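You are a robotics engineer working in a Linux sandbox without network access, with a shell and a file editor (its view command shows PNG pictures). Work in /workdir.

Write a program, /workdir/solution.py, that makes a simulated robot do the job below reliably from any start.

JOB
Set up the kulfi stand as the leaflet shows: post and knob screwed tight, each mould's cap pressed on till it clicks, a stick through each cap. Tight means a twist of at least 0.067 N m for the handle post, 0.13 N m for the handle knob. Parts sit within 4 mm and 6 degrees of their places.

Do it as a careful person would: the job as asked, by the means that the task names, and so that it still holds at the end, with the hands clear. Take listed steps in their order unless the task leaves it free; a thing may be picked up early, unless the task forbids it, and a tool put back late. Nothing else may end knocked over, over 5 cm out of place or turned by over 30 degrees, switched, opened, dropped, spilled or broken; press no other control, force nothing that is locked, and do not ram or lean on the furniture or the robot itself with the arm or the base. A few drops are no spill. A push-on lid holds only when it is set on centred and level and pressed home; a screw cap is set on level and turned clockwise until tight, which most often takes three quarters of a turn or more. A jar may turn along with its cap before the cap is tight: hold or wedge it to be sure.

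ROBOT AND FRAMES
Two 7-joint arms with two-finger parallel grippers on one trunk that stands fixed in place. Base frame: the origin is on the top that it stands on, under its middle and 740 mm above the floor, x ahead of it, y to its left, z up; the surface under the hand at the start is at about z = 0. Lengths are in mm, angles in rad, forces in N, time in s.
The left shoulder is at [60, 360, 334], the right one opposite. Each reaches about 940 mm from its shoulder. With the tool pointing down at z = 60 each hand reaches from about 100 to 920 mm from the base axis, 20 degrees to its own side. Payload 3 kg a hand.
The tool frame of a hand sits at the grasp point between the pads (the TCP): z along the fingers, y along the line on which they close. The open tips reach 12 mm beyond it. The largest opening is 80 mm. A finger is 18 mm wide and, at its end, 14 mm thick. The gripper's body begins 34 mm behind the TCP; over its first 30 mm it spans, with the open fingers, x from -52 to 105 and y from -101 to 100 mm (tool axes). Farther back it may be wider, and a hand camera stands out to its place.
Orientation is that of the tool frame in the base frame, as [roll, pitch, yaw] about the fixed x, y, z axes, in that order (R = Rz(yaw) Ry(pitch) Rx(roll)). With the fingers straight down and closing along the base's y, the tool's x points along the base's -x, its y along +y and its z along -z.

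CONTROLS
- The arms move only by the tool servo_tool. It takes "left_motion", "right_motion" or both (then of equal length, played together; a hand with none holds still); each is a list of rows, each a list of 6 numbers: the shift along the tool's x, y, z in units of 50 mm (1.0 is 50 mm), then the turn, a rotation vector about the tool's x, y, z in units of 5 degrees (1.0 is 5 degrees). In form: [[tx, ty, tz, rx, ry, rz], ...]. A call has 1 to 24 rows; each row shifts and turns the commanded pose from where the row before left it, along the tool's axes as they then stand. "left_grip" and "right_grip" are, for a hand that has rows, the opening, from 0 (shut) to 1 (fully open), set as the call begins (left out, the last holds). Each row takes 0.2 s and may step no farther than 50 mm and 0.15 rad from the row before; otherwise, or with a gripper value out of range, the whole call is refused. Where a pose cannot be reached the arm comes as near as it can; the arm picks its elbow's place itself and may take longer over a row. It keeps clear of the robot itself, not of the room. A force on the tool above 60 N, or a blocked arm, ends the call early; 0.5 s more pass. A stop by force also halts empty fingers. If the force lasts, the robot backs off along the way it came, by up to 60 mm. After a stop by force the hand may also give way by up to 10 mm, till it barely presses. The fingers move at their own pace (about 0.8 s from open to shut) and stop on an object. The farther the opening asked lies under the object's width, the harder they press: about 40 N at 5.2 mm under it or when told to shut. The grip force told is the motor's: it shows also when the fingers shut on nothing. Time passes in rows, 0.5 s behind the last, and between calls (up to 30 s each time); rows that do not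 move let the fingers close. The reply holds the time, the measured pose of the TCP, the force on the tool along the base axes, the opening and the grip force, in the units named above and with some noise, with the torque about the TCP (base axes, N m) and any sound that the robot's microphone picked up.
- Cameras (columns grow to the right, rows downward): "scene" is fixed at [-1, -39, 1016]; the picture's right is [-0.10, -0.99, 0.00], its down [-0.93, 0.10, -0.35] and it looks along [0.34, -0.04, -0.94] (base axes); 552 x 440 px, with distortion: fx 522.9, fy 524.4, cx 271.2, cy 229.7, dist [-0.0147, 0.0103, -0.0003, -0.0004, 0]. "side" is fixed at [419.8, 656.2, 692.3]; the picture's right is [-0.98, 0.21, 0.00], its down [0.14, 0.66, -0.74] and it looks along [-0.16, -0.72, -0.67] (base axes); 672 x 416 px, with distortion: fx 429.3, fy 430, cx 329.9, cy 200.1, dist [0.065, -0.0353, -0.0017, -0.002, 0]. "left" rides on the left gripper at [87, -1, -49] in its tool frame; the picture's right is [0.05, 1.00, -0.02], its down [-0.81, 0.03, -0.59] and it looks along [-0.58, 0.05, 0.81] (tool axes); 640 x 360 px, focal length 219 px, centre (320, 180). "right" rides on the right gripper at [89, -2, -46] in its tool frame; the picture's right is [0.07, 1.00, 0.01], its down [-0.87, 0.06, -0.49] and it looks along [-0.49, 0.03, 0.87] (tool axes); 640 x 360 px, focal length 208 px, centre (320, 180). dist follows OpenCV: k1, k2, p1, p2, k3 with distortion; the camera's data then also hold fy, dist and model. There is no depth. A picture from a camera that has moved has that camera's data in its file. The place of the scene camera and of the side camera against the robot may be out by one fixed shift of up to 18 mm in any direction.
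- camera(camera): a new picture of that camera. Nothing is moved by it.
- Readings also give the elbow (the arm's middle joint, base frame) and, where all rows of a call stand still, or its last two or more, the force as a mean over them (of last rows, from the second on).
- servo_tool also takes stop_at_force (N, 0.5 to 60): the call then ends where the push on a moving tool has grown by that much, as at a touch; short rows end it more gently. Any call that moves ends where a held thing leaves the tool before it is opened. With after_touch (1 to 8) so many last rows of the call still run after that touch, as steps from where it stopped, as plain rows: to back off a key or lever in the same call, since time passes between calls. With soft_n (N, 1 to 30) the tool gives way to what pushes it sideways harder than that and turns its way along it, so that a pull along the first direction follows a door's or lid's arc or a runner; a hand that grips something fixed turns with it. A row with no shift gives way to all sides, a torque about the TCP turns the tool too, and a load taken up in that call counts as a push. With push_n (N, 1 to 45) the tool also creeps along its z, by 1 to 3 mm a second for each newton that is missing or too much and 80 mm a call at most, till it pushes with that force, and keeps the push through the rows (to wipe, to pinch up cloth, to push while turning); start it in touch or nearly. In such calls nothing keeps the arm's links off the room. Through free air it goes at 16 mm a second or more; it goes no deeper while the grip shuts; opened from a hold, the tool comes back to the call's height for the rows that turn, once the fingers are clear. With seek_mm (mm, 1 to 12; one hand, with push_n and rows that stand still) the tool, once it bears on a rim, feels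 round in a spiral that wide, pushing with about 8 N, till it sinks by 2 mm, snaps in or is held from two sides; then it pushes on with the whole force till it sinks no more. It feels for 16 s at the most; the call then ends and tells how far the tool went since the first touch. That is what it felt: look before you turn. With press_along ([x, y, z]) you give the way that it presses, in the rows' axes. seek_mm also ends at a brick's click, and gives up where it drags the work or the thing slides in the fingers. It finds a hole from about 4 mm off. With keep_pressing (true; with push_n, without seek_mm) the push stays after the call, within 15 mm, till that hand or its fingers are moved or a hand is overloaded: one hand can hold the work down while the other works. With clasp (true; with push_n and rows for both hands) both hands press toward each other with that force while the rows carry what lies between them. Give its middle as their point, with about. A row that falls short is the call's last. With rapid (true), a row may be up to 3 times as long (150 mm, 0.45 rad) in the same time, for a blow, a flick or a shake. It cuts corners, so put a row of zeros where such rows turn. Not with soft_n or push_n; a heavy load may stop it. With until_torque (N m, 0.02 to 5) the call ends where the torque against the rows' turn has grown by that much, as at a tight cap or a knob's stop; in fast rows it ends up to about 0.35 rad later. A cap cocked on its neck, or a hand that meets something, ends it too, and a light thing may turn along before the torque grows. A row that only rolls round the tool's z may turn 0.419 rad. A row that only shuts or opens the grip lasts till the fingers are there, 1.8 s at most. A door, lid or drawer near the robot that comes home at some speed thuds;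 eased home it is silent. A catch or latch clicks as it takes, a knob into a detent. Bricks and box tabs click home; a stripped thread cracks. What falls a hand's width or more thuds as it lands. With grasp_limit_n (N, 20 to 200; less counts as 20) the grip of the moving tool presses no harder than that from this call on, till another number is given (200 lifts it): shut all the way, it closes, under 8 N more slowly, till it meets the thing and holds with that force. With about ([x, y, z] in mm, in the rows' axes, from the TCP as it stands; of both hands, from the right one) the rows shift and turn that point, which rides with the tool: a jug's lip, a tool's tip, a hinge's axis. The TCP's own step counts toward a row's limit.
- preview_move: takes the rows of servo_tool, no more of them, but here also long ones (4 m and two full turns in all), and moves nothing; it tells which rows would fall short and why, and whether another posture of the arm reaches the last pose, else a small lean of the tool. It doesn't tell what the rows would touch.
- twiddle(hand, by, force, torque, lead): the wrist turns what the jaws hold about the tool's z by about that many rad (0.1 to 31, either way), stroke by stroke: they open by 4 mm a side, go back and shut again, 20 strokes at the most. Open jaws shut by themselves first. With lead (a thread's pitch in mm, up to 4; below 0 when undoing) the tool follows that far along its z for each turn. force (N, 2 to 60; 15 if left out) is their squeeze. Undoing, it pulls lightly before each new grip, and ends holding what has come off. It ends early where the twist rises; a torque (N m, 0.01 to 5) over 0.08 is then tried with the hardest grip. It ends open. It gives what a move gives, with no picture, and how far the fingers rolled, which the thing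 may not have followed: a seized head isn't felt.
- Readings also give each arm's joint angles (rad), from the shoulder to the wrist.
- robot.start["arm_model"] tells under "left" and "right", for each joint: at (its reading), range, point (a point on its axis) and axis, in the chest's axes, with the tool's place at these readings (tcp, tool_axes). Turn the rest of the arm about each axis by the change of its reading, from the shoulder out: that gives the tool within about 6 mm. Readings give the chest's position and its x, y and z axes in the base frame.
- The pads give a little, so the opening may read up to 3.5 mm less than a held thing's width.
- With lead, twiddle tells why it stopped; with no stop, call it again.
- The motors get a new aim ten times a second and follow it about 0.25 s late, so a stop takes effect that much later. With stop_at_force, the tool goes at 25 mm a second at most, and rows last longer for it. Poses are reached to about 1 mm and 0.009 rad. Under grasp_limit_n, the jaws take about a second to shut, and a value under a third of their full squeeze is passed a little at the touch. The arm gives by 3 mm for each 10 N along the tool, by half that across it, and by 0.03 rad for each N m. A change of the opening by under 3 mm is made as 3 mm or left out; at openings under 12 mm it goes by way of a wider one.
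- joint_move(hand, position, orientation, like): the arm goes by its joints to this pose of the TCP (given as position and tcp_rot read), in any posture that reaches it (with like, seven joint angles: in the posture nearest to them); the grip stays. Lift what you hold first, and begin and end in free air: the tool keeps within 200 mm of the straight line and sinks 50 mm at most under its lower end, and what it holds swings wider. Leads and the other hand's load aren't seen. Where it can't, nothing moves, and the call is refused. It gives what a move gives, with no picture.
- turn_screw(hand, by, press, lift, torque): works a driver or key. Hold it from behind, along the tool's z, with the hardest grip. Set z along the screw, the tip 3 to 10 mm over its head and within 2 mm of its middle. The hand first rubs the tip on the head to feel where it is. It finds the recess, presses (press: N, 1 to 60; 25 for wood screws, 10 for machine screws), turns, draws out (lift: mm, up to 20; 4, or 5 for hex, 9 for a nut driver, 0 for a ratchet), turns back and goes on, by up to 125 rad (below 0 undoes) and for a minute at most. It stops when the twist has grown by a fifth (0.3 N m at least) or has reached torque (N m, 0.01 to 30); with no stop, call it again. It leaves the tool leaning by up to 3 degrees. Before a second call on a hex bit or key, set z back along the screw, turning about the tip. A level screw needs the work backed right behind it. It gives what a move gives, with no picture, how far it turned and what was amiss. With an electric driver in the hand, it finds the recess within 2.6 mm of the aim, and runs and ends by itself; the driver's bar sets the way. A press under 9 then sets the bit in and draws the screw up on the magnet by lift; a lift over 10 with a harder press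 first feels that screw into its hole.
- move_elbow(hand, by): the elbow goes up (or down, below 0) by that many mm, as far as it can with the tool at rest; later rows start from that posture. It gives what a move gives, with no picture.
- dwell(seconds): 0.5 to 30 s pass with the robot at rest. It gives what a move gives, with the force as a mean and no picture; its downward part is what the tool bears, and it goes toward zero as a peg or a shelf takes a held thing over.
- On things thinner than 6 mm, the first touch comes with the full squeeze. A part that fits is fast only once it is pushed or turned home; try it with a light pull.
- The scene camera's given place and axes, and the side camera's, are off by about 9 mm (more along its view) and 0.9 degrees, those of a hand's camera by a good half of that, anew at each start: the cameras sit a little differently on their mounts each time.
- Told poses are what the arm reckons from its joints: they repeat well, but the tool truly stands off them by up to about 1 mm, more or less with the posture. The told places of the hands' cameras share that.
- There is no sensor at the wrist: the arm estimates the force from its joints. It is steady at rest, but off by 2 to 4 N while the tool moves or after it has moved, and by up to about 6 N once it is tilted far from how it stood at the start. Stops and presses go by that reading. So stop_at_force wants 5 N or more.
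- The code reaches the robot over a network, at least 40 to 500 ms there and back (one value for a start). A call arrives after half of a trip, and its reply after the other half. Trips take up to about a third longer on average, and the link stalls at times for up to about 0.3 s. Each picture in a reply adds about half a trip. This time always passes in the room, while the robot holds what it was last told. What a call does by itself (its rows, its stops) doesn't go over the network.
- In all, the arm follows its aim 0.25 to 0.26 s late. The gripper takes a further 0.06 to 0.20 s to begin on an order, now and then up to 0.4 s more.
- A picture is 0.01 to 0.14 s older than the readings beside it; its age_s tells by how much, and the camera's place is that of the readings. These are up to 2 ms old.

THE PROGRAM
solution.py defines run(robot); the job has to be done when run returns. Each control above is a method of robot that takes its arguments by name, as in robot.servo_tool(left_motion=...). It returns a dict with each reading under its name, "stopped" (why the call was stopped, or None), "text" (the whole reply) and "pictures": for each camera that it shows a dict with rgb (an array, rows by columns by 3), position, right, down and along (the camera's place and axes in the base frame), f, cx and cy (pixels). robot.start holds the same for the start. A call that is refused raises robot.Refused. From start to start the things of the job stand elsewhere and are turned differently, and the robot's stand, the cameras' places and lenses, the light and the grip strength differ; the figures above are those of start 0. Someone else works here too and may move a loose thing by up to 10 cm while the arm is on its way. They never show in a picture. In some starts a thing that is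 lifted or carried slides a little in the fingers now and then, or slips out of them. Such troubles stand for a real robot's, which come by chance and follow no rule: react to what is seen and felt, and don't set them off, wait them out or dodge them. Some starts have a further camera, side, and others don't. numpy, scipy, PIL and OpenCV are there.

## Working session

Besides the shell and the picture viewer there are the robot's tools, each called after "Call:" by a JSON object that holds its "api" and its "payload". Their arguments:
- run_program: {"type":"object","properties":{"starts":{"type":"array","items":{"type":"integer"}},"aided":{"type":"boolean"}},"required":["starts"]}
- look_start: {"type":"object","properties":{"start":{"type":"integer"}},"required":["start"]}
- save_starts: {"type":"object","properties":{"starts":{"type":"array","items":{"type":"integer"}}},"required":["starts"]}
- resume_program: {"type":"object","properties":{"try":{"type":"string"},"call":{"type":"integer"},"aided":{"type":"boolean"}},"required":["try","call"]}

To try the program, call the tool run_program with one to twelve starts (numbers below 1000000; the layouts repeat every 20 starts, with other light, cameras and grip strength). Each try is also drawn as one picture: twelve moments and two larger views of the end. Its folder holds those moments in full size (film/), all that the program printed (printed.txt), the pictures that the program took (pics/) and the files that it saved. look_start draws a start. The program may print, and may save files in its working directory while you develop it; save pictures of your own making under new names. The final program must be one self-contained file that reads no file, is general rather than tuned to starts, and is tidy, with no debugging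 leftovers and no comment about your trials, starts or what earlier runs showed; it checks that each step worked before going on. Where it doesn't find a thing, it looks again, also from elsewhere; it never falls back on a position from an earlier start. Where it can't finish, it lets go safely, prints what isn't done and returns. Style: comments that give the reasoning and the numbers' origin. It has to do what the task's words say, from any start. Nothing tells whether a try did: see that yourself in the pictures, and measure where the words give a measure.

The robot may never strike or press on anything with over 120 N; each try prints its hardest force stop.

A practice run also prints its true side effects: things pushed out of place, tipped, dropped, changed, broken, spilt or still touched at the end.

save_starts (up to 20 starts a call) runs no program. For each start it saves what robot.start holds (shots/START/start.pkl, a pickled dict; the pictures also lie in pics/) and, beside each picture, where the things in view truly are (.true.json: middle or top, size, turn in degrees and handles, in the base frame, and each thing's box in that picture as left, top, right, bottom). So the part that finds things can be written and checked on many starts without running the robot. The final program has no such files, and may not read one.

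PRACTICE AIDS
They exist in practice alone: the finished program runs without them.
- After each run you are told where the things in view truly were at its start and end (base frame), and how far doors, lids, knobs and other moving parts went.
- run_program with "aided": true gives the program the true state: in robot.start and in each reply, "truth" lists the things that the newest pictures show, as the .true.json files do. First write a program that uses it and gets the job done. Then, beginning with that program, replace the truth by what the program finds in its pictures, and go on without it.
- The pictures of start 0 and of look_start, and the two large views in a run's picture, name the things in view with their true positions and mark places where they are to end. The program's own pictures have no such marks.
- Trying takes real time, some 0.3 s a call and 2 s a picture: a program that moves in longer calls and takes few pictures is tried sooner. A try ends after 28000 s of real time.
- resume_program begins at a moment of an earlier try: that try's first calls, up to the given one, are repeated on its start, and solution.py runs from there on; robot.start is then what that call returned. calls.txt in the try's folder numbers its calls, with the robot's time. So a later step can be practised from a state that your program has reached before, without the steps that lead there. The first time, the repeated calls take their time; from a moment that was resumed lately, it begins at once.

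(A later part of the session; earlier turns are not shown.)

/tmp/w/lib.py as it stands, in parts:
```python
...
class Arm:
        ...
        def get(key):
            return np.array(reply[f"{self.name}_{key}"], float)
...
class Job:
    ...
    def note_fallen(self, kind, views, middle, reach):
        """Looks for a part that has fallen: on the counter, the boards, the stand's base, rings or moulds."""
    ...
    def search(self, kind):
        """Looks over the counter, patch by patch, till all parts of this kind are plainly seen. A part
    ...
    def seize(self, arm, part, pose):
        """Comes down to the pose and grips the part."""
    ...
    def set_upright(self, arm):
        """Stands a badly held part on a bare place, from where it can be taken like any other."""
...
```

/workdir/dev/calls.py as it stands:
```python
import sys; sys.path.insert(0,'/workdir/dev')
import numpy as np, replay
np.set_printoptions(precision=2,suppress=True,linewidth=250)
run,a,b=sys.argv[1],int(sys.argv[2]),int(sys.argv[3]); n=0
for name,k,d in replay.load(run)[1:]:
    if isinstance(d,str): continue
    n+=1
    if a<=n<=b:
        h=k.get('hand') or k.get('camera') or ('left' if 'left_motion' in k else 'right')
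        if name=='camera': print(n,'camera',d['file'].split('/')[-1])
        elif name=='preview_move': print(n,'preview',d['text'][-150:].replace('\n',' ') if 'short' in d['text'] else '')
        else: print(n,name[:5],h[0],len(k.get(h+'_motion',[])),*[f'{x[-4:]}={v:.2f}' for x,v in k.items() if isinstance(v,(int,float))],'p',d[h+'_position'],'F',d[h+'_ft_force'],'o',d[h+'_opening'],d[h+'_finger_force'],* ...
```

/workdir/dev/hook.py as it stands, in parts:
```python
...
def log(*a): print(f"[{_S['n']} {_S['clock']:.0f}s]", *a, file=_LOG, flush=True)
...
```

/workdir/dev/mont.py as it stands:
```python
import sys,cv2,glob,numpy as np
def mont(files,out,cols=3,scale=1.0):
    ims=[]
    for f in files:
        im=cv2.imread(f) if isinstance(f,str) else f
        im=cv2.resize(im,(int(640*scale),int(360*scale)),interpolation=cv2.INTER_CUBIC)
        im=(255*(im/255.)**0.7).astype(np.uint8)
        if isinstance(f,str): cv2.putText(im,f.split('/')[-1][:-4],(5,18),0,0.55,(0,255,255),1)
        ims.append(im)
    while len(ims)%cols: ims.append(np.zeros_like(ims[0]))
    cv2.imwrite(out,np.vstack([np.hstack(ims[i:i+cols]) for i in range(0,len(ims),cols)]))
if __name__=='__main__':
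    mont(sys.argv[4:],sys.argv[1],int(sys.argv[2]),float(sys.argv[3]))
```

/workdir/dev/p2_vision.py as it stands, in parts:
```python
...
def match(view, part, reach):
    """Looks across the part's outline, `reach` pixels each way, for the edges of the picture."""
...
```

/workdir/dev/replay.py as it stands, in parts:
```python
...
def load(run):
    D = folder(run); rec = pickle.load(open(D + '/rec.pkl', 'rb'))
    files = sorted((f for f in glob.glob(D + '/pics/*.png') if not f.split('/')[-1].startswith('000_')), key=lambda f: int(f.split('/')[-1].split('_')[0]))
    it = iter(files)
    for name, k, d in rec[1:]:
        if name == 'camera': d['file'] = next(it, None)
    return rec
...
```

Call:
{"api": "run_program", "payload": {"starts": [40,47,48,50,51,52], "aided": true}}

```text
start 40: the program ran to its end; ended at 401 s after 268 calls; force stops 0; side effects: none; picture: runs/046_start40/film.png
truly, at the start (base frame, mm): kulfi stand middle [300.0, -29.0, 31.0], turned -86.0 degrees; kulfi mould middle [320.0, 325.0, 47.0], turned 138.0 degrees; kulfi stick middle [452.0, -174.0, 68.0], turned 102.0 degrees; kulfi mould middle [460.0, 16.0, 40.0], turned -74.0 degrees; kulfi stick middle [460.0, -211.0, 68.0], turned 102.0 degrees; kulfi mould middle [458.0, 138.0, 47.0], turned -24.0 degrees; kulfi stick middle [467.0, -247.0, 68.0], turned 102.0 degrees; kulfi mould middle [458.0, 328.0, 47.0], turned -30.0 degrees; kulfi stick middle [475.0, -284.0, 68.0], turned 102.0 degrees; kulfi mould middle [384.0, 246.0, 47.0], turned -11.0 degrees; kulfi stick middle [482.0, -320.0, 68.0], turned 102.0 degrees; kulfi mould middle [384.0, 182.0, 47.0], turned 55.0 degrees; kulfi stick middle [490.0, -357.0, 68.0], turned 102.0 degrees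; handle post middle [253.0, 177.0, 48.0], turned -124.0 degrees; handle knob middle [99.0, 233.0, 12.0], turned 136.0 degrees; kulfi mould cap middle [168.0, -275.0, 8.0], turned 97.0 degrees
truly, at the end (base frame, mm): kulfi stand middle [302.0, -27.0, 31.0], turned -89.0 degrees; kulfi mould middle [320.0, 325.0, 47.0], turned 138.0 degrees; kulfi stick middle [452.0, -174.0, 68.0], turned 102.0 degrees; kulfi mould middle [460.0, 16.0, 40.0], turned -74.0 degrees; kulfi stick middle [460.0, -211.0, 68.0], turned 102.0 degrees; kulfi mould middle [458.0, 138.0, 47.0], turned -24.0 degrees; kulfi stick middle [467.0, -247.0, 68.0], turned 102.0 degrees; kulfi mould middle [458.0, 328.0, 47.0], turned -30.0 degrees; kulfi stick middle [475.0, -284.0, 68.0], turned 102.0 degrees; kulfi mould middle [384.0, 246.0, 47.0], turned -11.0 degrees; kulfi stick middle [482.0, -320.0, 68.0], turned 102.0 degrees; kulfi mould middle [384.0, 182.0, 47.0], turned 55.0 degrees; kulfi stick middle [490.0, -357.0, 68.0], turned 102.0 degrees; handle post middle [302.0, -27.0, 93.0], turned 9.0 degrees; handle knob middle [73.0, 23.0, 13.0], turned -51.0 degrees; kulfi mould cap middle [168.0, -275.0, 8.0], turned 97.0 degrees
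Setback: left the tool
Setback: no knob was found that a hand can get at
Setback: no knob was found that a hand can get at
Setback: no knob was found that a hand can get at
Setback: no knob was found that a hand can get at
Setback: no knob was found that a hand can get at
Setback: no knob was found that a hand can get at
FAILED knob

start 47: the program ran to its end; ended at 1136 s after 729 calls; force stops 0; side effects: kulfi knob was dropped, not set down; picture: runs/046_start47/film.png
truly, at the start (base frame, mm): kulfi stand middle [319.0, -57.0, 29.0], turned -88.0 degrees; kulfi mould middle [348.0, 213.0, 46.0], turned 142.0 degrees; kulfi stick middle [462.0, -218.0, 68.0], turned 94.0 degrees; kulfi mould middle [466.0, -38.0, 38.0], turned -88.0 degrees; kulfi stick middle [465.0, -258.0, 68.0], turned 94.0 degrees; kulfi mould middle [368.0, 111.0, 46.0], turned 48.0 degrees; kulfi stick middle [468.0, -298.0, 68.0], turned 94.0 degrees; kulfi mould middle [422.0, 281.0, 46.0], turned -118.0 degrees; kulfi stick middle [470.0, -337.0, 68.0], turned 94.0 degrees; kulfi mould middle [425.0, 192.0, 46.0], turned -24.0 degrees; kulfi stick middle [473.0, -377.0, 68.0], turned 94.0 degrees; kulfi mould middle [428.0, 102.0, 46.0], turned 86.0 degrees; kulfi stick middle [476.0, -416.0, 68.0], turned 94.0 degrees; handle post middle [251.0, 126.0, 46.0], turned 111.0 degrees; handle knob middle [97.0, 147.0, 8.0], turned -21.0 degrees; kulfi mould cap middle [303.0, -303.0, 13.0], turned 8.0 degrees
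truly, at the end (base frame, mm): kulfi stand middle [320.0, -57.0, 29.0], turned -127.0 degrees; kulfi mould middle [348.0, 213.0, 46.0], turned 142.0 degrees; kulfi stick middle [462.0, -218.0, 68.0], turned 94.0 degrees; kulfi mould middle [466.0, -38.0, 38.0], turned -88.0 degrees; kulfi stick middle [465.0, -258.0, 68.0], turned 94.0 degrees; kulfi mould middle [368.0, 111.0, 46.0], turned 48.0 degrees; kulfi stick middle [468.0, -298.0, 68.0], turned 94.0 degrees; kulfi mould middle [422.0, 281.0, 46.0], turned -118.0 degrees; kulfi stick middle [470.0, -337.0, 68.0], turned 94.0 degrees; kulfi mould middle [425.0, 192.0, 46.0], turned -24.0 degrees; kulfi stick middle [473.0, -377.0, 68.0], turned 94.0 degrees; kulfi mould middle [428.0, 102.0, 46.0], turned 86.0 degrees; kulfi stick middle [476.0, -416.0, 68.0], turned 94.0 degrees; handle post middle [320.0, -57.0, 94.0], turned -23.0 degrees; handle knob middle [290.0, -35.0, 47.0], turned -157.0 degrees; kulfi mould cap middle [303.0, -303.0, 13.0], turned 8.0 degrees
Setback: left the tool
Setback: a knob is not in its place
Setback: the right hand can't get at a knob that way
Setback: the grip missed the knob
Setback: a knob is not in its place
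Setback: no knob was found that a hand can get at
Setback: no knob was found that a hand can get at
FAILED knob

start 48: the program ran to its end; ended at 2735 s after 1744 calls; force stops 0; side effects: none; picture: runs/046_start48/film.png
truly, at the start (base frame, mm): kulfi stand middle [247.0, -119.0, 27.0], turned -76.0 degrees; kulfi mould middle [186.0, 242.0, 45.0], turned -134.0 degrees; kulfi stick middle [425.0, -242.0, 67.0], turned 104.0 degrees; kulfi mould middle [255.0, 85.0, 45.0], turned -103.0 degrees; kulfi stick middle [435.0, -281.0, 67.0], turned 104.0 degrees; kulfi mould middle [369.0, -40.0, 36.0], turned -22.0 degrees; kulfi stick middle [445.0, -321.0, 67.0], turned 104.0 degrees; kulfi mould middle [322.0, 291.0, 45.0], turned 112.0 degrees; kulfi stick middle [455.0, -360.0, 67.0], turned 104.0 degrees; kulfi mould middle [273.0, 31.0, 45.0], turned 20.0 degrees; kulfi stick middle [465.0, -400.0, 67.0], turned 104.0 degrees; kulfi mould middle [394.0, -113.0, 36.0], turned -71.0 degrees; kulfi stick middle [475.0, -439.0, 67.0], turned 104.0 degrees; handle post middle [129.0, 87.0, 45.0], turned -99.0 degrees; handle knob middle [34.0, 106.0, 6.0], turned -27.0 degrees; kulfi mould cap middle [223.0, -370.0, 10.0], turned 139.0 degrees
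truly, at the end (base frame, mm): kulfi stand middle [246.0, -119.0, 27.0], turned -99.0 degrees; kulfi mould middle [256.0, -57.0, 45.0], turned -56.0 degrees; kulfi stick middle [186.0, -141.0, 72.0], turned -152.0 degrees; kulfi mould middle [305.0, -97.0, 45.0], turned -90.0 degrees; kulfi stick middle [256.0, -57.0, 72.0], turned -164.0 degrees; kulfi mould middle [187.0, -141.0, 45.0], turned 57.0 degrees; kulfi stick middle [192.0, -100.0, 109.0], turned 140.0 degrees; kulfi mould middle [428.0, 340.0, 10.0], turned -18.0 degrees; kulfi stick middle [455.0, -360.0, 67.0], turned 104.0 degrees; kulfi mould middle [197.0, -80.0, 45.0], turned -96.0 degrees; kulfi stick middle [294.0, -159.0, 72.0], turned 125.0 degrees; kulfi mould middle [294.0, -159.0, 45.0], turned -146.0 degrees; kulfi stick middle [305.0, -97.0, 72.0], turned 150.0 degrees; handle post middle [246.0, -119.0, 94.0], turned 20.0 degrees; handle knob middle [246.0, -119.0, 140.0], turned 172.0 degrees; kulfi mould cap middle [187.0, -141.0, 88.0], turned -79.0 degrees
Setback: left the tool
Setback: left the tool
Setback: no mould was found that a hand can get at
Setback: no mould was found that a hand can get at
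Setback: no mould was found that a hand can get at
Setback: no mould was found that a hand can get at
Setback: no mould was found that a hand can get at
Setback: no mould was found that a hand can get at
Setback: no mould was found that a hand can get at
FAILED mould
Setback: left the tool
Setback: left the tool
Setback: left the tool
Setback: the left arm has no safe way there
Setback: the left arm has no safe way there
Setback: a stick has to be taken anew
Setback: a stick is not in its place

start 50: the program ran to its end; ended at 3654 s after 2619 calls; force stops 0; side effects: kulfi stick3 was dropped, not set down; picture: runs/046_start50/film.png
truly, at the start (base frame, mm): kulfi stand middle [321.0, 37.0, 29.0], turned -92.0 degrees; kulfi mould middle [394.0, 358.0, 46.0], turned 178.0 degrees; kulfi stick middle [449.0, -145.0, 70.0], turned 89.0 degrees; kulfi mould middle [380.0, 279.0, 46.0], turned 171.0 degrees; kulfi stick middle [448.0, -186.0, 70.0], turned 89.0 degrees; kulfi mould middle [474.0, 49.0, 38.0], turned -69.0 degrees; kulfi stick middle [448.0, -228.0, 70.0], turned 89.0 degrees; kulfi mould middle [468.0, 392.0, 46.0], turned 141.0 degrees; kulfi stick middle [447.0, -270.0, 70.0], turned 89.0 degrees; kulfi mould middle [472.0, 164.0, 46.0], turned 162.0 degrees; kulfi stick middle [446.0, -312.0, 70.0], turned 89.0 degrees; kulfi mould middle [378.0, 172.0, 46.0], turned -97.0 degrees; kulfi stick middle [445.0, -354.0, 70.0], turned 89.0 degrees; handle post middle [259.0, 258.0, 47.0], turned -120.0 degrees; handle knob middle [220.0, 331.0, 15.0], turned 96.0 degrees; kulfi mould cap middle [161.0, -190.0, 8.0], turned 32.0 degrees
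truly, at the end (base frame, mm): kulfi stand middle [323.0, 36.0, 29.0], turned -109.0 degrees; kulfi mould middle [365.0, -13.0, 46.0], turned -169.0 degrees; kulfi stick middle [387.0, 47.0, 74.0], turned 111.0 degrees; kulfi mould middle [386.0, 48.0, 46.0], turned 141.0 degrees; kulfi stick middle [365.0, -13.0, 74.0], turned 67.0 degrees; kulfi mould middle [300.0, -24.0, 46.0], turned -109.0 degrees; kulfi stick middle [300.0, -25.0, 74.0], turned -53.0 degrees; kulfi mould middle [344.0, 97.0, 46.0], turned 149.0 degrees; kulfi stick middle [471.0, -275.0, 91.0], turned 93.0 degrees; kulfi mould middle [258.0, 23.0, 46.0], turned 70.0 degrees; kulfi stick middle [258.0, 24.0, 74.0], turned -152.0 degrees; kulfi mould middle [183.0, 56.0, 38.0], turned -39.0 degrees; kulfi stick middle [344.0, 97.0, 74.0], turned 147.0 degrees; handle post middle [323.0, 36.0, 97.0], turned -94.0 degrees; handle knob middle [323.0, 36.0, 144.0], turned 112.0 degrees; kulfi mould cap middle [365.0, -13.0, 91.0], turned 40.0 degrees
Setback: left the tool
Setback: left the tool
Setback: a mould has to be taken anew
Setback: stopped in row 4 (left hand): the held thing left the tool; the commanded pose is now the measured one
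Setback: the right hand can't get at a mould that way
Setback: a mould has to be taken anew
Setback: the hand met something beside a mould
Setback: the grip missed a mould
Setback: a mould has to be taken anew
Setback: the left hand can't get at a mould that way
Setback: the right hand can't get at a mould that way
Setback: the right hand can't get at a mould that way
FAILED mould
Setback: left the tool
Setback: left the tool

start 51: the program ran to its end; ended at 1211 s after 770 calls; force stops 0; side effects: none; picture: runs/046_start51/film.png
truly, at the start (base frame, mm): kulfi stand middle [297.0, 95.0, 29.0], turned -96.0 degrees; kulfi mould middle [364.0, 396.0, 46.0], turned -114.0 degrees; kulfi stick middle [445.0, -99.0, 68.0], turned 84.0 degrees; kulfi mould middle [332.0, 350.0, 46.0], turned 45.0 degrees; kulfi stick middle [440.0, -139.0, 68.0], turned 84.0 degrees; kulfi mould middle [420.0, 290.0, 46.0], turned 101.0 degrees; kulfi stick middle [436.0, -178.0, 68.0], turned 84.0 degrees; kulfi mould middle [427.0, 474.0, 46.0], turned -68.0 degrees; kulfi stick middle [432.0, -218.0, 68.0], turned 84.0 degrees; kulfi mould middle [445.0, 158.0, 38.0], turned -122.0 degrees; kulfi stick middle [428.0, -258.0, 68.0], turned 84.0 degrees; kulfi mould middle [452.0, 48.0, 38.0], turned 119.0 degrees; kulfi stick middle [424.0, -297.0, 68.0], turned 84.0 degrees; handle post middle [240.0, 310.0, 46.0], turned 119.0 degrees; handle knob middle [246.0, 348.0, 16.0], turned -125.0 degrees; kulfi mould cap middle [252.0, -94.0, 12.0], turned -134.0 degrees
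truly, at the end (base frame, mm): kulfi stand middle [297.0, 96.0, 29.0], turned -96.0 degrees; kulfi mould middle [363.0, 396.0, 46.0], turned -114.0 degrees; kulfi stick middle [445.0, -99.0, 68.0], turned 84.0 degrees; kulfi mould middle [332.0, 350.0, 46.0], turned 45.0 degrees; kulfi stick middle [440.0, -139.0, 68.0], turned 84.0 degrees; kulfi mould middle [420.0, 290.0, 46.0], turned 101.0 degrees; kulfi stick middle [436.0, -178.0, 68.0], turned 84.0 degrees; kulfi mould middle [427.0, 474.0, 46.0], turned -68.0 degrees; kulfi stick middle [432.0, -218.0, 68.0], turned 84.0 degrees; kulfi mould middle [502.0, 214.0, 13.0], turned -130.0 degrees; kulfi stick middle [428.0, -258.0, 68.0], turned 84.0 degrees; kulfi mould middle [452.0, 48.0, 38.0], turned 119.0 degrees; kulfi stick middle [424.0, -297.0, 68.0], turned 84.0 degrees; handle post middle [297.0, 96.0, 94.0], turned 0.0 degrees; handle knob middle [424.0, 192.0, 10.0], turned -120.0 degrees; kulfi mould cap middle [252.0, -94.0, 12.0], turned -134.0 degrees
Setback: the left hand can't get at a knob that way
Setback: the right arm fell short
Setback: the right arm fell short
Setback: left the tool
Setback: the left hand can't get at a knob that way
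Setback: the right hand can't get at a knob that way
Setback: the left hand can't get at a knob that way
FAILED knob

start 52: the program ran to its end; ended at 2086 s after 1490 calls; force stops 0; side effects: none; picture: runs/046_start52/film.png
truly, at the start (base frame, mm): kulfi stand middle [338.0, -106.0, 31.0], turned -79.0 degrees; kulfi mould middle [296.0, 253.0, 49.0], turned -43.0 degrees; kulfi stick middle [512.0, -236.0, 73.0], turned 101.0 degrees; kulfi mould middle [482.0, -33.0, 40.0], turned -97.0 degrees; kulfi stick middle [519.0, -277.0, 73.0], turned 101.0 degrees; kulfi mould middle [360.0, 43.0, 49.0], turned 22.0 degrees; kulfi stick middle [527.0, -319.0, 73.0], turned 101.0 degrees; kulfi mould middle [357.0, 230.0, 49.0], turned -157.0 degrees; kulfi stick middle [535.0, -361.0, 73.0], turned 101.0 degrees; kulfi mould middle [478.0, 125.0, 49.0], turned 49.0 degrees; kulfi stick middle [531.0, -395.0, 73.0], turned 44.0 degrees; kulfi mould middle [380.0, 126.0, 49.0], turned 175.0 degrees; kulfi stick middle [543.0, -473.0, 73.0], turned -42.0 degrees; handle post middle [229.0, 94.0, 49.0], turned -124.0 degrees; handle knob middle [136.0, 123.0, 8.0], turned 123.0 degrees; kulfi mould cap middle [334.0, -351.0, 13.0], turned -129.0 degrees
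truly, at the end (base frame, mm): kulfi stand middle [337.0, -104.0, 31.0], turned -121.0 degrees; kulfi mould middle [271.0, -104.0, 49.0], turned -140.0 degrees; kulfi stick middle [510.0, -235.0, 73.0], turned 101.0 degrees; kulfi mould middle [210.0, -105.0, 13.0], turned -35.0 degrees; kulfi stick middle [270.0, -104.0, 77.0], turned -158.0 degrees; kulfi mould middle [370.0, -48.0, 49.0], turned 61.0 degrees; kulfi stick middle [368.0, -160.0, 77.0], turned 113.0 degrees; kulfi mould middle [402.0, -106.0, 49.0], turned 174.0 degrees; kulfi stick middle [302.0, -160.0, 77.0], turned 0.0 degrees; kulfi mould middle [368.0, -161.0, 49.0], turned 88.0 degrees; kulfi stick middle [371.0, -47.0, 77.0], turned -15.0 degrees; kulfi mould middle [303.0, -160.0, 49.0], turned 146.0 degrees; kulfi stick middle [402.0, -105.0, 77.0], turned 23.0 degrees; handle post middle [337.0, -104.0, 100.0], turned 42.0 degrees; handle knob middle [337.0, -104.0, 148.0], turned 55.0 degrees; kulfi mould cap middle [402.0, -106.0, 94.0], turned -59.0 degrees
Setback: left the tool
Setback: left the tool
Setback: the left arm has no safe way there
Setback: the left arm has no safe way there
Setback: no mould was found that a hand can get at
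Setback: no mould was found that a hand can get at
Setback: no mould was found that a hand can get at
Setback: no mould was found that a hand can get at
Setback: no mould was found that a hand can get at
Setback: no mould was found that a hand can get at
Setback: no mould was found that a hand can get at
FAILED mould
Setback: left the tool
Setback: the right hand can't get at a cap that way
Setback: left the tool
Setback: left the tool
Setback: the right arm has no safe way there
Setback: the right arm has no safe way there
```

```bash
cd /workdir/runs; cat > /workdir/dev/ev <<'EOF'
#!/bin/bash
# ev RUN from n [pattern]
awk -v a=$2 '{ if (match($0,/^\[[0-9]+/)) n=substr($0,2,RLENGTH-1)+0; if (n>=a) print }' /workdir/runs/$1/log.txt | grep -E "${4:-DROP|note_fallen.*= .|TROUBLE|choose_grasp|seize.*=|confirm|lower|FAILED|set_upright.*=}" | sed -E 's/\(V(,V)*\) //; s/ +/ /g; s/\[ /[/g; s/ \]/]/g; s/ [0-9]+s\]/]/; s/([0-9]{2,}\.[0-9])[0-9]/\1/g; s/(seize [a-z]+) .* = /\1 /' | cut -c1-170 | uniq -f1 | head -$3
EOF
chmod +x /workdir/dev/ev; for s in 40 47 51; do echo == $s; n=$(grep "> add knob" 046_start$s/log.txt | head -1 | sed -E 's/\[([0-9]+).*/\1/'); ../dev/ev 046_start$s $n 34; done
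```

```text
== 40
[221] < confirm post left 0 = 0.00 off [0. 0. 0.] err[-0.8 0.3 0.1] True
[237] < choose_grasp left False knob[98.6 233.3 -1.13] = [98.6 233.3 18.3 -1.13 0.9] 
[244] < seize left [98.9 233.2 18. -1.13 0.9] open 27.4 upright 0.90
[248] DROP knob [117.4 186.4 118.7]
[249] !! TROUBLE left the tool in add/place/dropping
[262] !! TROUBLE no knob was found that a hand can get at in choose_part
[267] FAILED knob
== 47
[264] < confirm post left 0 = 0.00 off [0. 0. 0.] err[-0.4 -0.5 0.1] True
[277] < choose_grasp left False knob[97.6 147.2 -5.18] = [97.6 147.2 15.6 -1.48 0.45] 
[284] < seize left [97.8 146.5 15.8 -1.48 0.46] open 29.4 upright 0.46
[288] DROP knob [98.4 138.2 159.3]
[289] !! TROUBLE left the tool in add/place/dropping
[312] < note_fallen knob [291.0 79.9 15.2] 60 = [293.0 79.9 12.2] ax [0. 0. 1.] l 0.67 err[-0.9 -0. -4.8]
[314] < choose_grasp left False knob[293.0 79.9 -0.15] = [293.0 79.9 20.6 0.87 0.] 
[322] < seize left [292.7 80.1 20.4 0.87 -0.] open 31.5 upright -0.00
[335] < lower left [319.7 -57.5 153.9 -0.52 -0.] 16 = -4.16
[356] < confirm knob left 0 = 0.00 off [0. 0. 0.] False
[356] !! TROUBLE a knob is not in its place in add
[384] < note_fallen knob [382.3 64.6 9.56] 60 = [382.1 63.7 9.47] ax [0. 0. 1.] l 0.58 err[0.1 -0.3 -6.5]
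[384] !! TROUBLE the right hand can't get at a knob that way in choose_grasp
[398] < note_fallen knob [382.1 63.7 9.47] 60 = [381.7 63.7 8.72] ax [0. 0. 1.] l 0.68 err[-0.3 -0.3 -7.3]
[400] < choose_grasp left False knob[381.7 63.7 -3.68] = [381.7 63.7 17.1 -1.53 0.2] 
[407] < seize left [381.4 64.1 17.6 -1.53 0.21] open 29.0 upright 0.21
[421] < lower left [319.5 -56.1 155.0 -0.52 0.21] 16 = -4.15
[469] !! TROUBLE the grip missed the knob in tighten/turn
[490] < confirm knob left 0 = 0.00 off [0. 0. 0.] False
[490] !! TROUBLE a knob is not in its place in add
[506] < note_fallen knob [320.2 -57.0 -4.04] 200 = [292.0 -33.9 49.4] ax [-0.18 -0.95 -0.26] l 0.50 F err[2. 1. 2.4]
[520] < note_fallen knob [292.0 -33.9 49.4] 60 = [289.7 -36.0 48.9] ax [0.77 0.46 -0.44] l 0.47 F err[-0.2 -1. 2.]
[529] < note_fallen knob [281.9 4.06 12.5] 200 = [289.8 -36.7 48.3] ax [0.74 0.51 -0.44] l 0.44 F err[-0.2 -1.8 1.3]
[538] < note_fallen knob [289.8 -36.7 48.3] 60 = [289.8 -35.9 48.9] ax [0.8 0.41 -0.45] l 0.46 F err[-0.2 -0.9 2.]
[547] < note_fallen knob [431.5 14.5 12.5] 200 = [293.0 -36.1 49.7] ax [-0.96 0.24 -0.17] l 0.48 F err[3. -1.2 2.7]
[556] < note_fallen knob [293.0 -36.1 49.7] 60 = [289.6 -35.3 49.4] ax [0.9 0.18 -0.39] l 0.47 F err[-0.3 -0.4 2.5]
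[568] < note_fallen knob [132.2 -6.4 12.5] 200 = [290.1 -34.6 47.0] ax [0.95 -0.32 -0.02] l 0.43 F err[0.1 0.3 0.1]
[577] < note_fallen knob [290.1 -34.6 47.0] 60 = [293.1 -35.4 48.] ax [-0.95 0.11 0.3] l 0.43 F err[3.1 -0.4 1.]
[726] !! TROUBLE no knob was found that a hand can get at in choose_part
[728] FAILED knob
== 51
[288] < confirm post left 0 = 0.00 off [0. 0. 0.] err[-0.7 0.7 -1.] True
[311] !! TROUBLE the left hand can't get at a knob that way in choose_grasp
[372] < choose_grasp right False knob[245.7 348.1 2.55] = [245.7 348.1 23.4 2.4 -0.15] 
[376] !! TROUBLE the right arm fell short in take/travel/_checked_play/play
[446] < choose_grasp right False knob[245.9 348.0 1.87] = [245.9 348.0 22.7 2.4 -0.15] 
[450] !! TROUBLE the right arm fell short in take/travel/_checked_play/play
[480] < choose_grasp left True knob[245.4 348.2 2.1] = [245.4 348.2 22.9 -5.41 0.] ROLLED [0.7 -0.2 -0.57 2.71 -2.64 -0.42 -1.39]
[499] < seize left [246.5 347.9 23.9 -5.41 0.] open 29.8 upright 0.00
[512] DROP knob [376.8 117. 206.9]
[513] !! TROUBLE left the tool in add/place/dropping
[536] < note_fallen knob [424.7 191.4 6.31] 60 = [423.6 192.7 9.05] ax [0.88 -0.48 -0.01] l 0.58 F err[-0.3 0.7 -0.9]
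[536] !! TROUBLE the left hand can't get at a knob that way in choose_grasp
[557] < note_fallen mould [409.0 142.1 42.5] 200 = [499.6 213.7 14.2] ax [0.04 0.98 0.2] l 0.46 F err[-2.4 -0.2 1.2]
[567] < note_fallen mould [499.6 213.7 14.2] 60 = [499.5 214.1 13.6] ax [-0.01 0.98 0.2] l 0.47 F err[-2.5 0.2 0.6]
[613] < note_fallen mould [109.2 152.5 42.5] 200 = [114.7 275.4 5.32] ax [-0.99 0.11 0.08] l 0.47 F 
[753] < note_fallen knob [424.7 192.7 7.13] 60 = [423.3 192.5 9.55] ax [0.88 -0.48 -0.08] l 0.62 F err[-0.7 0.5 -0.5]
[753] !! TROUBLE the right hand can't get at a knob that way in choose_grasp
[768] < note_fallen knob [423.3 192.5 9.55] 60 = [423.4 192.7 9.24] ax [0.88 -0.48 -0.03] l 0.61 F err[-0.5 0.8 -0.8]
[768] !! TROUBLE the left hand can't get at a knob that way in choose_grasp
[768] FAILED knob
```

```bash
cd /workdir/runs; python3 - <<'EOF'
import pickle,numpy as np
r=[x for x in pickle.load(open('046_start51/rec.pkl','rb')) if not isinstance(x[2],str)]
last=None
for i,x in enumerate(r):
    for t in x[2].get('truth') or []:
        if t['name']=='kulfi mould' and np.hypot(t['centre'][0]-470,t['centre'][1]-185)<50:
            if t['tilt']<10: last=i
            elif last: print('upright at',last,'fallen at',i); last=None
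EOF
for s in 48 50 52; do echo == $s; n=$(grep "DROP mould" 046_start$s/log.txt | head -1 | sed -E 's/\[([0-9]+).*/\1/'); ../dev/ev 046_start$s $n 60 "DROP|note_fallen.* 60 = .|TROUBLE|FAILED|set_upright.*=|seize.*upright (-|[1-9])"; done
```

```text
upright at 511 fallen at 512
== 48
[619] DROP mould [334.6 269.8 261.4]
[620] !! TROUBLE left the tool in add/place/dropping
[640] < note_fallen mould [143.2 331.0 6.43] 60 = [141.9 332.6 0.74] ax [-0.13 -0.99 0.04] l 0.45 F 
[703] < note_fallen mould [77.6 282.0 8.57] 60 = [141.7 333.5 -1.21] ax [-0.13 -0.99 -0.02] l 0.45 F 
[914] !! TROUBLE no mould was found that a hand can get at in choose_part
[920] FAILED mould
[955] DROP cap [323.3 -278.8 195.2]
[956] !! TROUBLE left the tool in add/place/dropping
[1283] DROP stick [399.5 -225.8 301.7]
[1284] !! TROUBLE left the tool in add/place/dropping
[1306] < note_fallen stick [379.0 -139.3 -3.52] 60 = [379.0 -139.9 -3.42] ax [0.24 -0.97 0.01] l 0.59 F err[0. -0.9 0.6]
[1316] < note_fallen stick [379.0 -139.9 -3.42] 60 = [378.9 -140.1 -3.1] ax [-0.24 0.97 0.] l 0.60 F err[-0. -1.2 0.9]
[1326] < seize right [383.6 -158.2 10.1 2.27 -0.3] open 3.5 upright 1.27
[1449] DROP stick [407.4 -210.9 300.3]
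[1450] !! TROUBLE left the tool in add/place/dropping
[1472] < note_fallen stick [377.7 -134.6 -2.64] 60 = [377.6 -134.1 -4.23] ax [-0.43 0.9 -0.01] l 0.54 F err[-0.3 -0.2 -0.2]
[1496] < seize left [384.5 -149.2 6.4 -4.03 -0.15] open 4.6 upright 1.42
[1514] !! TROUBLE the left arm has no safe way there in lower/feel/_checked_play/play
[1558] < set_upright left = [123.6 218.5 76.4 -1.18 1.42]
[1558] !! TROUBLE a stick has to be taken anew in add/place
[1575] !! TROUBLE a stick is not in its place in add
== 50
[544] DROP mould [378.5 173. 192.3]
[545] !! TROUBLE left the tool in add/place/dropping
[567] < note_fallen mould [423.0 204.8 23.4] 60 = [423.6 205.3 23.1] ax [-0.05 0.98 0.21] l 0.90 F err[0.6 -0.7 3.1]
[577] < note_fallen mould [423.6 205.3 23.1] 60 = [423.4 205.0 22.8] ax [-0.03 0.98 0.2] l 0.91 F err[0.5 -1. 2.9]
[586] < seize left [422.4 241.1 31.9 -1.54 0.2] open 41.6 upright 1.56
[743] < set_upright left = [257.6 406.5 75.5 0.92 1.56]
[743] !! TROUBLE a mould has to be taken anew in add/place
[780] !! TROUBLE stopped in row 4 (left hand): the held thing left the tool; the commanded pose is now the measured one in bring/get_clear/rise/_checked_play/play
[803] < note_fallen mould [327.7 367.7 22.3] 60 = [328.2 367.1 22.6] ax [0.8 -0.59 0.15] l 0.85 F err[0.3 0.2 2.6]
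[817] < note_fallen mould [328.2 367.1 22.6] 60 = [327.6 366.9 24.1] ax [0.8 -0.58 0.16] l 0.91 F err[-0.3 -0. 4.1]
[817] !! TROUBLE the right hand can't get at a mould that way in choose_grasp
[877] < note_fallen mould [327.6 366.9 24.1] 60 = [327.9 367.3 22.4] ax [0.79 -0.59 0.15] l 0.90 F err[-0. 0.4 2.5]
[886] < seize left [356.5 346.1 27. -0.87 0.45] open 42.8 upright -0.96
[890] !! TROUBLE stopped in row 4 (left hand): the held thing left the tool; the commanded pose is now the measured one in survey/look_round/look/reach_any/travel/_checke
[1071] < set_upright left = [77.6 196.5 75.2 -4.32 -0.96]
[1071] !! TROUBLE a mould has to be taken anew in add/place
[1120] < note_fallen mould [226.6 428.6 22.8] 60 = [226.9 433.4 23.5] ax [-0.91 0.36 0.18] l 0.62 F err[0.9 1.4 4.5]
[1131] < note_fallen mould [226.9 433.4 23.5] 60 = [226.9 433.6 18.9] ax [-0.92 0.38 0.09] l 0.59 F err[0.9 1.6 -0.]
[1138] !! TROUBLE the hand met something beside a mould in seize
[1151] < note_fallen mould [226.7 434.0 19.3] 60 = [226.7 433.4 23.9] ax [-0.9 0.36 0.23] l 0.64 F err[0.7 0.5 5.]
[1160] !! TROUBLE the grip missed a mould in seize
[1176] < note_fallen mould [226.4 433.3 22.8] 60 = [250.5 446.4 18.7] ax [-0.8 0.59 0.1] l 0.62 F err[-0.4 -1.6 -0.3]
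[1209] < seize left [220.8 467.5 24.3 -0.64 0.2] open 42.4 upright 1.63
[1242] < set_upright left = [167.6 61.5 26.0 -0.39 0.2]
[1242] !! TROUBLE a mould has to be taken anew in add/place
[1624] !! TROUBLE the left hand can't get at a mould that way in choose_grasp
[1652] !! TROUBLE the right hand can't get at a mould that way in choose_grasp
[2041] FAILED mould
[2158] DROP cap [392.7 -235.3 199.]
[2159] !! TROUBLE left the tool in add/place/dropping
[2190] < seize right [387.5 -236.1 16.9 0.22 -0.15] open 49.2 upright -0.12
[2428] DROP stick [446.3 -269.7 309.2]
[2429] !! TROUBLE left the tool in add/place/dropping
== 52
[382] DROP mould [348.4 -48.9 274.]
[383] !! TROUBLE left the tool in add/place/dropping
[405] < note_fallen mould [210.7 -104.5 16.2] 60 = [209.4 -105.3 13.7] ax [0.28 0.95 0.17] l 0.72 F err[-0.5 -0.3 0.7]
[434] !! TROUBLE the left arm has no safe way there in bring/move/_checked_play/play
[647] !! TROUBLE no mould was found that a hand can get at in choose_part
[653] FAILED mould
[1031] DROP cap [418.1 -129.8 203.9]
[1032] !! TROUBLE left the tool in add/place/dropping
[1056] < note_fallen cap [406.4 16.1 8.23] 60 = [406.8 15.9 7.18] ax [-0.05 0.03 -1.] l 0.80 F 
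[1056] !! TROUBLE the right hand can't get at a cap that way in choose_grasp
[1174] DROP stick [488.4 -287.3 314.4]
[1175] !! TROUBLE left the tool in add/place/dropping
[1287] DROP stick [542.2 -469.8 235.2]
[1288] !! TROUBLE left the tool in add/place/dropping
[1310] < note_fallen stick [514.0 -525.7 4.37] 60 = [511.7 -531.0 4.09] ax [-0.4 -0.91 -0.07] l 0.58 F err[-1.3 3. 1.1]
[1328] < note_fallen stick [514.2 -526.3 3.82] 60 = [511.7 -531.6 4.] ax [0.4 0.91 0.07] l 0.57 F err[-1.3 2.4 1.]
[1347] < note_fallen stick [438.2 -221.5 7.2] 60 = [435.1 -217.4 7.46] ax [0.56 -0.83 0.] l 0.52 F err[-0.8 0.5 0.5]
[1358] < note_fallen stick [511.7 -531.6 4.] 60 = [511.4 -531.7 4.16] ax [0.4 0.91 0.08] l 0.59 F err[-1.5 2.2 1.2]
[1369] < seize right [489.1 -582.6 9.6 1.16 -0.3] open 4.8 upright 1.33
[1387] !! TROUBLE the right arm has no safe way there in lower/feel/_checked_play/play
[1431] < note_fallen stick [435.1 -217.4 7.46] 60 = [435.1 -217.7 8.38] ax [-0.56 0.83 -0.] l 0.53 F err[-0.8 0.3 1.4]
[1440] < seize right [445.7 -232.3 16.9 2.16 0.1] open 4.8 upright 1.67
[1457] !! TROUBLE the right arm has no safe way there in lower/feel/_checked_play/play
```

```bash
cd /workdir/runs; ../dev/ev 046_start48 1496 50 "DROP|note_fallen.* 60 = .|TROUBLE|FAILED|set_upright.*=|seize.*=|lower|confirm|bring|nearest|heard"; python3 ../dev/calls.py 046_start48 1512 1514 q | cut -c1-200;  ../dev/ev 046_start50 743 12 "nearest|choose_grasp|seize.*=|TROUBLE|heard"; python3 ../dev/calls.py 046_start50 776 781 | cut -c1-200; python3 ../dev/calls.py 046_start50 885 892 | cut -c1-200
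```

```text
[1496] < seize left [384.5 -149.2 6.4 -4.03 -0.15] open 4.6 upright 1.42
[1514] < bring left False = (1,[264.0 -50.9 88.9 0.52 1.42]) held [-80.6 -0. 23.5 0. 0. 0.]
[1514] !! TROUBLE the left arm has no safe way there in lower/feel/_checked_play/play
[1534] < bring left True = (1,[264.1 -50.9 88.9 0.52 1.42]) held [-80.6 -0. 23.5 0. 0. 0.]
[1534] !! TROUBLE the left arm has no safe way there in lower/feel/_checked_play/play
[1558] < set_upright left = [123.6 218.5 76.4 -1.18 1.42]
[1558] !! TROUBLE a stick has to be taken anew in add/place
[1575] < confirm stick left 1 = -0.03 off [-0.5 -1.89 0.] False
[1575] !! TROUBLE a stick is not in its place in add
[1646] < nearest stick [121.4 227.3 67.1] = [121.4 227.3 1.11 0. 0. 0.] 0.53 err[-0.6 0.3 0.2]
[1657] < seize left [122. 227.4 122.8 -1.18 0.9] open 6.0 upright 0.90
[1675] < bring left False = (1,[255.0 -56.1 127.3 0.52 0.9]) held [-95.1 -0. 75.9 0. 0. 0.]
[1678] < lower left [255.0 -56.1 127.3 0.52 0.9] 16 = -0.40
[1687] < confirm stick left 1 = 0.76 off [1.51 -0.68 -0.51] err[0.6 0.9 -0.8] True
[1702] < nearest stick [424.2 -241.8 67.1] = [424.6 -241.7 1.11 0. 0. 0.] 0.60 err[-0.4 0.3 0.2]
[1711] < seize right [424.8 -241.6 124. 0.26 0.6] open 6.2 upright 0.60
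[1723] < bring right False = (3,[186.9 -140.1 128.5 2.09 0.6]) held [-68.6 -0. 101.9 0. 0. 0.]
[1726] < lower right [186.9 -140.1 128.5 2.09 0.6] 16 = -0.51
[1735] < confirm stick right 3 = 0.91 off [-0.94 0. -2.33] err[-0. -0.2 -2.6] True
1512 servo l 3 p [263.6, -50.7, 213.6] F [-3.6, -1.3, -0.1] o 4.6 57.4 q [0.64 0.32 0.03 2.28 1.17 1.62 0.5 ]  
1513 camera 1589_left.png
1514 servo l 2 p [264.4, -51.1, 206.3] F [-4.5, -1.2, -0.5] o 4.6 57.8 q [0.64 0.34 0.03 2.28 1.16 1.61 0.49]  
[743] !! TROUBLE a mould has to be taken anew in add/place
[767] < nearest mould [250.1 396.3 46.2] = [250.0 396.5 2. 0. 0. 0.] 0.98 err[0.1 -0.5 0.3]
[769] < choose_grasp left False mould[250.0 396.5 2.] = [250.0 396.5 87.4 0.13 0.7] 
[778] < seize left [249.4 396.4 87. 0.13 0.7] open 43.2 upright 0.70
[780] !! TROUBLE stopped in row 4 (left hand): the held thing left the tool; the commanded pose is now the measured one in bring/get_clear/rise/_checked_play/play
[817] < nearest mould [328.2 367.1 22.6] = [292.4 392.8 17.1 0.01 -0. -0.01] 0.91 err[-0.3 -0. 4.1]
[817] !! TROUBLE the right hand can't get at a mould that way in choose_grasp
[834] < nearest mould [393.7 357.7 46.8] = [393.6 357.8 1.72 0. 0. 0.] 0.98 err[-0.3 -0.1 0.]
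[836] < choose_grasp left False mould[393.6 357.8 1.72] = [393.6 357.8 87.1 -0. 0.6] 
[844] < seize left [392.9 358. 86.6 0. 0.6] open 43.2 upright 0.60
[877] < nearest mould [327.6 366.9 24.1] = [292.7 393.4 15.8 0. -0. -0.] 0.90 err[-0. 0.4 2.5]
[878] < choose_grasp left False mould[292.7 393.4 15.8] = [357.3 345.6 28.0 -0.87 0.45] 
776 servo l 2 p [250.5, 396.1, 113.5] F [-0.4, 0.7, 0.4] o 55.6 0.1  
777 servo l 6 orce=7.00 p [249.4, 396.3, 87.0] F [-0.2, 0.7, 1.9] o 55.6 0.1  
778 servo l 1 grip=0.00 p [249.4, 396.4, 87.0] F [-0.1, 0.8, 2.0] o 43.2 38.4  
779 servo l 3 p [248.8, 396.3, 115.3] F [-0.2, 0.0, -0.7] o 43.2 38.4  
780 servo l 6 p [278.9, 402.3, 255.0] F [-0.9, -0.8, -0.2] o 16.4 0.1 STOP 
781 servo l 3 p [278.8, 402.4, 254.9] F [-0.8, -1.2, -0.2] o 0.0 26.5  
885 servo l 9 orce=7.00 p [356.5, 346.0, 27.2] F [-0.4, 0.9, -0.3] o 80.0 0.0  
886 servo l 1 grip=0.00 p [356.5, 346.1, 27.0] F [-0.2, 0.9, -0.2] o 42.8 37.2  
887 servo l 4 p [357.6, 346.6, 71.9] F [0.4, 0.2, -1.0] o 42.8 37.4  
888 servo l 7 p [357.0, 345.7, 264.7] F [-0.4, 0.5, -0.8] o 42.8 37.3  
889 preview 
890 servo l 10 p [329.8, 407.6, 264.5] F [-0.7, -1.1, 0.9] o 0.0 26.0 STOP thud
891 servo l 3 p [329.7, 407.7, 264.4] F [-0.5, -1.1, 0.7] o 0.0 26.9  
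892 servo l 1 grip=0.17 p [329.7, 407.7, 264.4] F [-0.5, -1.1, 0.8] o 14.0 0.1  
```

```bash
cd /workdir/runs; ../dev/ev 046_start48 1326 6 "DROP|note_fallen.* 60 = .|TROUBLE|FAILED|set_upright.*=|seize.*=|lower|confirm|bring|nearest|heard"; python3 - <<'EOF'
import glob,re,numpy as np,collections
S=collections.defaultdict(list); N=collections.Counter()
for f in sorted(glob.glob('0[34]*/log.txt')):
    t=None
    for l in open(f):
        m=re.search(r'< take (\w+) = .* held \[([^\]]*)\]',l)
        if m: t=m[1],np.array(m[2].split(),float)[:3]; d=0
        m=re.search(r'< bring .* held \[([^\]]*)\]',l)
        if m and t: b=np.array(m[1].split(),float)[:3]; d=np.linalg.norm(b)-np.linalg.norm(t[1])
        m=re.search(r'< lower .* = (\S+)',l)
        if m and t:
            d+=float(m[1]); N[t[0]]+=1
            if d>3.5: S[t[0]].append(f'{f[:3]}.{f[9:-8]}:{d:.0f}')
            t=None
for k in N: print(k,N[k],*S[k])
EOF
```

```text
[1326] < seize right [383.6 -158.2 10.1 2.27 -0.3] open 3.5 upright 1.27
[1343] < bring right False = (2,[200.8 -66.5 89.9 1.31 1.27]) held [-76.5 0. 38.0 0. 0. 0.]
[1345] < lower right [200.8 -66.5 89.9 1.31 1.27] 16 = 90.3
[1351] < lower right [201.6 -63.6 89.9 1.31 1.27] 16 = 90.3
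[1357] < lower right [200.0 -69.4 89.9 1.31 1.27] 16 = 83.9
[1363] < lower right [197.9 -65.8 89.9 1.31 1.27] 16 = 83.5
post 55 036.69:4
knob 48
mould 281 042.20:41 042.30:45
cap 246 035.43:7 036.68:4 043.143:6 043.152:6 044.26:8 046.48:4
stick 213 032.50:17 036.65:16 036.70:20 043.142:5 043.143:15 043.144:109 043.147:89 043.149:19 046.48:90 046.52:18
```

```bash
cd /workdir/runs; ../dev/ev 046_start48 1364 6 "TROUBLE|lower|confirm|heard"; grep -h "< confirm stick" 0[34]*/log.txt | sed -E 's/.* = ([-0-9.]+) .*\] *(err.*\])? (True|False)/\1 \3/' | awk '{print $1, $NF}' | sort -n | head -24 | tr '\n' ';'; echo; for k in mould cap; do grep -h "< confirm $k" 0[34]*/log.txt | sed -E 's/.* = ([-0-9.]+) .* (True|False)/\1 \2/' | sort -n | head -14 | tr '\n' ';'; echo; done; python3 ../dev/calls.py 046_start48 1340 1400 | grep camera | tr '\n' ' '
```

```text
[1371] < lower right [203.7 -67.3 89.9 1.31 1.27] 16 = 30.6
[1380] < confirm stick right 2 = 0.37 off [-0.91 -2.03 0.41] err[0.8 17.6 -35.9] True
[1416] < lower right [304.4 -97.8 128.1 0.79 0.3] 16 = -0.60
[1425] < confirm stick right 0 = 0.90 off [-0.02 0.06 -1.76] err[-0.3 -0.8 -2.1] True
[1449] heard: thud
[1450] !! TROUBLE left the tool in add/place/dropping
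-0.09 False;-0.03 False;0.01 False;0.23 True;0.28 True;0.33 True;0.36 True;0.37 True;0.39 True;0.41 True;0.44 True;0.48 True;0.49 True;0.54 True;0.56 True;0.56 True;0.57 True;0.58 True;0.59 True;0.59 True;0.60 True;0.60 True;0.60 True;0.60 True;
0.83 True;0.83 True;0.85 True;0.85 True;0.86 True;0.86 True;0.86 True;0.86 True;0.87 True;0.87 True;0.87 True;0.88 True;0.88 True;0.88 True;
0.76 True;0.77 True;0.78 True;0.78 True;0.79 True;0.79 True;0.79 True;0.80 True;0.80 True;0.80 True;0.81 True;0.81 True;0.81 True;0.81 True;
1340 camera 1414_right.png 1342 camera 1416_right.png 1377 camera 1451_right.png 1380 camera 1454_right.png 1383 camera 1457_right.png 1387 camera 1462_right.png 1391 camera 1466_right.png 1396 camera 1471_right.png 
```

```bash
cd /workdir/runs; grep "< confirm stick" 0[34]*/log.txt | awk '{split($0,a," = "); split(a[2],b," "); if (b[1]<0.55) print}' | cut -c1-150; cd ..; P=runs/046_start48/pics; python3 dev/mont.py v/a.png 2 1 $P/1414_right.png $P/1416_right.png $P/1451_right.png $P/1454_right.png
```

```text
035_start41/log.txt:[1105 1686s] < confirm stick right 3 = 0.54 off [-0.85  0.23 -0.67] err[ 0.5 -0.9  0.1] True
035_start44/log.txt:[1057 1443s] < confirm stick right 5 = 0.39 off [-1.97  0.77 -0.76] err[-2.4  0.2  0. ] True
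035_start58/log.txt:[1260 1574s] < confirm stick right 4 = 0.33 off [ 0.    0.75 -1.74] err[-1.3  0.6 -1.3] True
035_start58/log.txt:[1301 1620s] < confirm stick right 2 = 0.23 off [ 0.69 -1.65 -0.61] err[ 2.2 -1.9 -0.1] True
036_start65/log.txt:[1026 1794s] < confirm stick right 4 = 0.28 off [ 0.67 -0.08 -0.24] err[ 1.9 -0.7  0.2] True
036_start68/log.txt:[1142 1671s] < confirm stick right 4 = 0.41 off [-0.43  0.19  0.08] err[-2.3 -0.7 -0.1] True
036_start69/log.txt:[1376 2205s] < confirm stick right 2 = 0.44 off [-0.46  0.63 -0.52] err[ 1.4  1.7 -0. ] True
036_start70/log.txt:[1351 1713s] < confirm stick right 1 = -0.09 off [-0.17 -0.31 -0.  ]  False
043_start144/log.txt:[1352 1718s] < confirm stick right 4 = 0.01 off [0.9 0.5 0. ]  False
043_start144/log.txt:[1543 1920s] < confirm stick right 4 = 0.48 off [ 0.77  2.1  -0.03] err[0.3 2.7 0.3] True
043_start149/log.txt:[1165 1582s] < confirm stick right 4 = 0.49 off [-0.58  1.94  0.38] err[-1.3  1.1  0.7] True
046_start48/log.txt:[1380 2182s] < confirm stick right 2 = 0.37 off [-0.91 -2.03  0.41] err[  0.8  17.6 -35.9] True
046_start48/log.txt:[1575 2471s] < confirm stick left 1 = -0.03 off [-0.5  -1.89  0.  ]  False
046_start50/log.txt:[2358 3324s] < confirm stick right 4 = 0.36 off [-2.22  2.17 -0.52] err[-2.   2.1  0.2] True
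```

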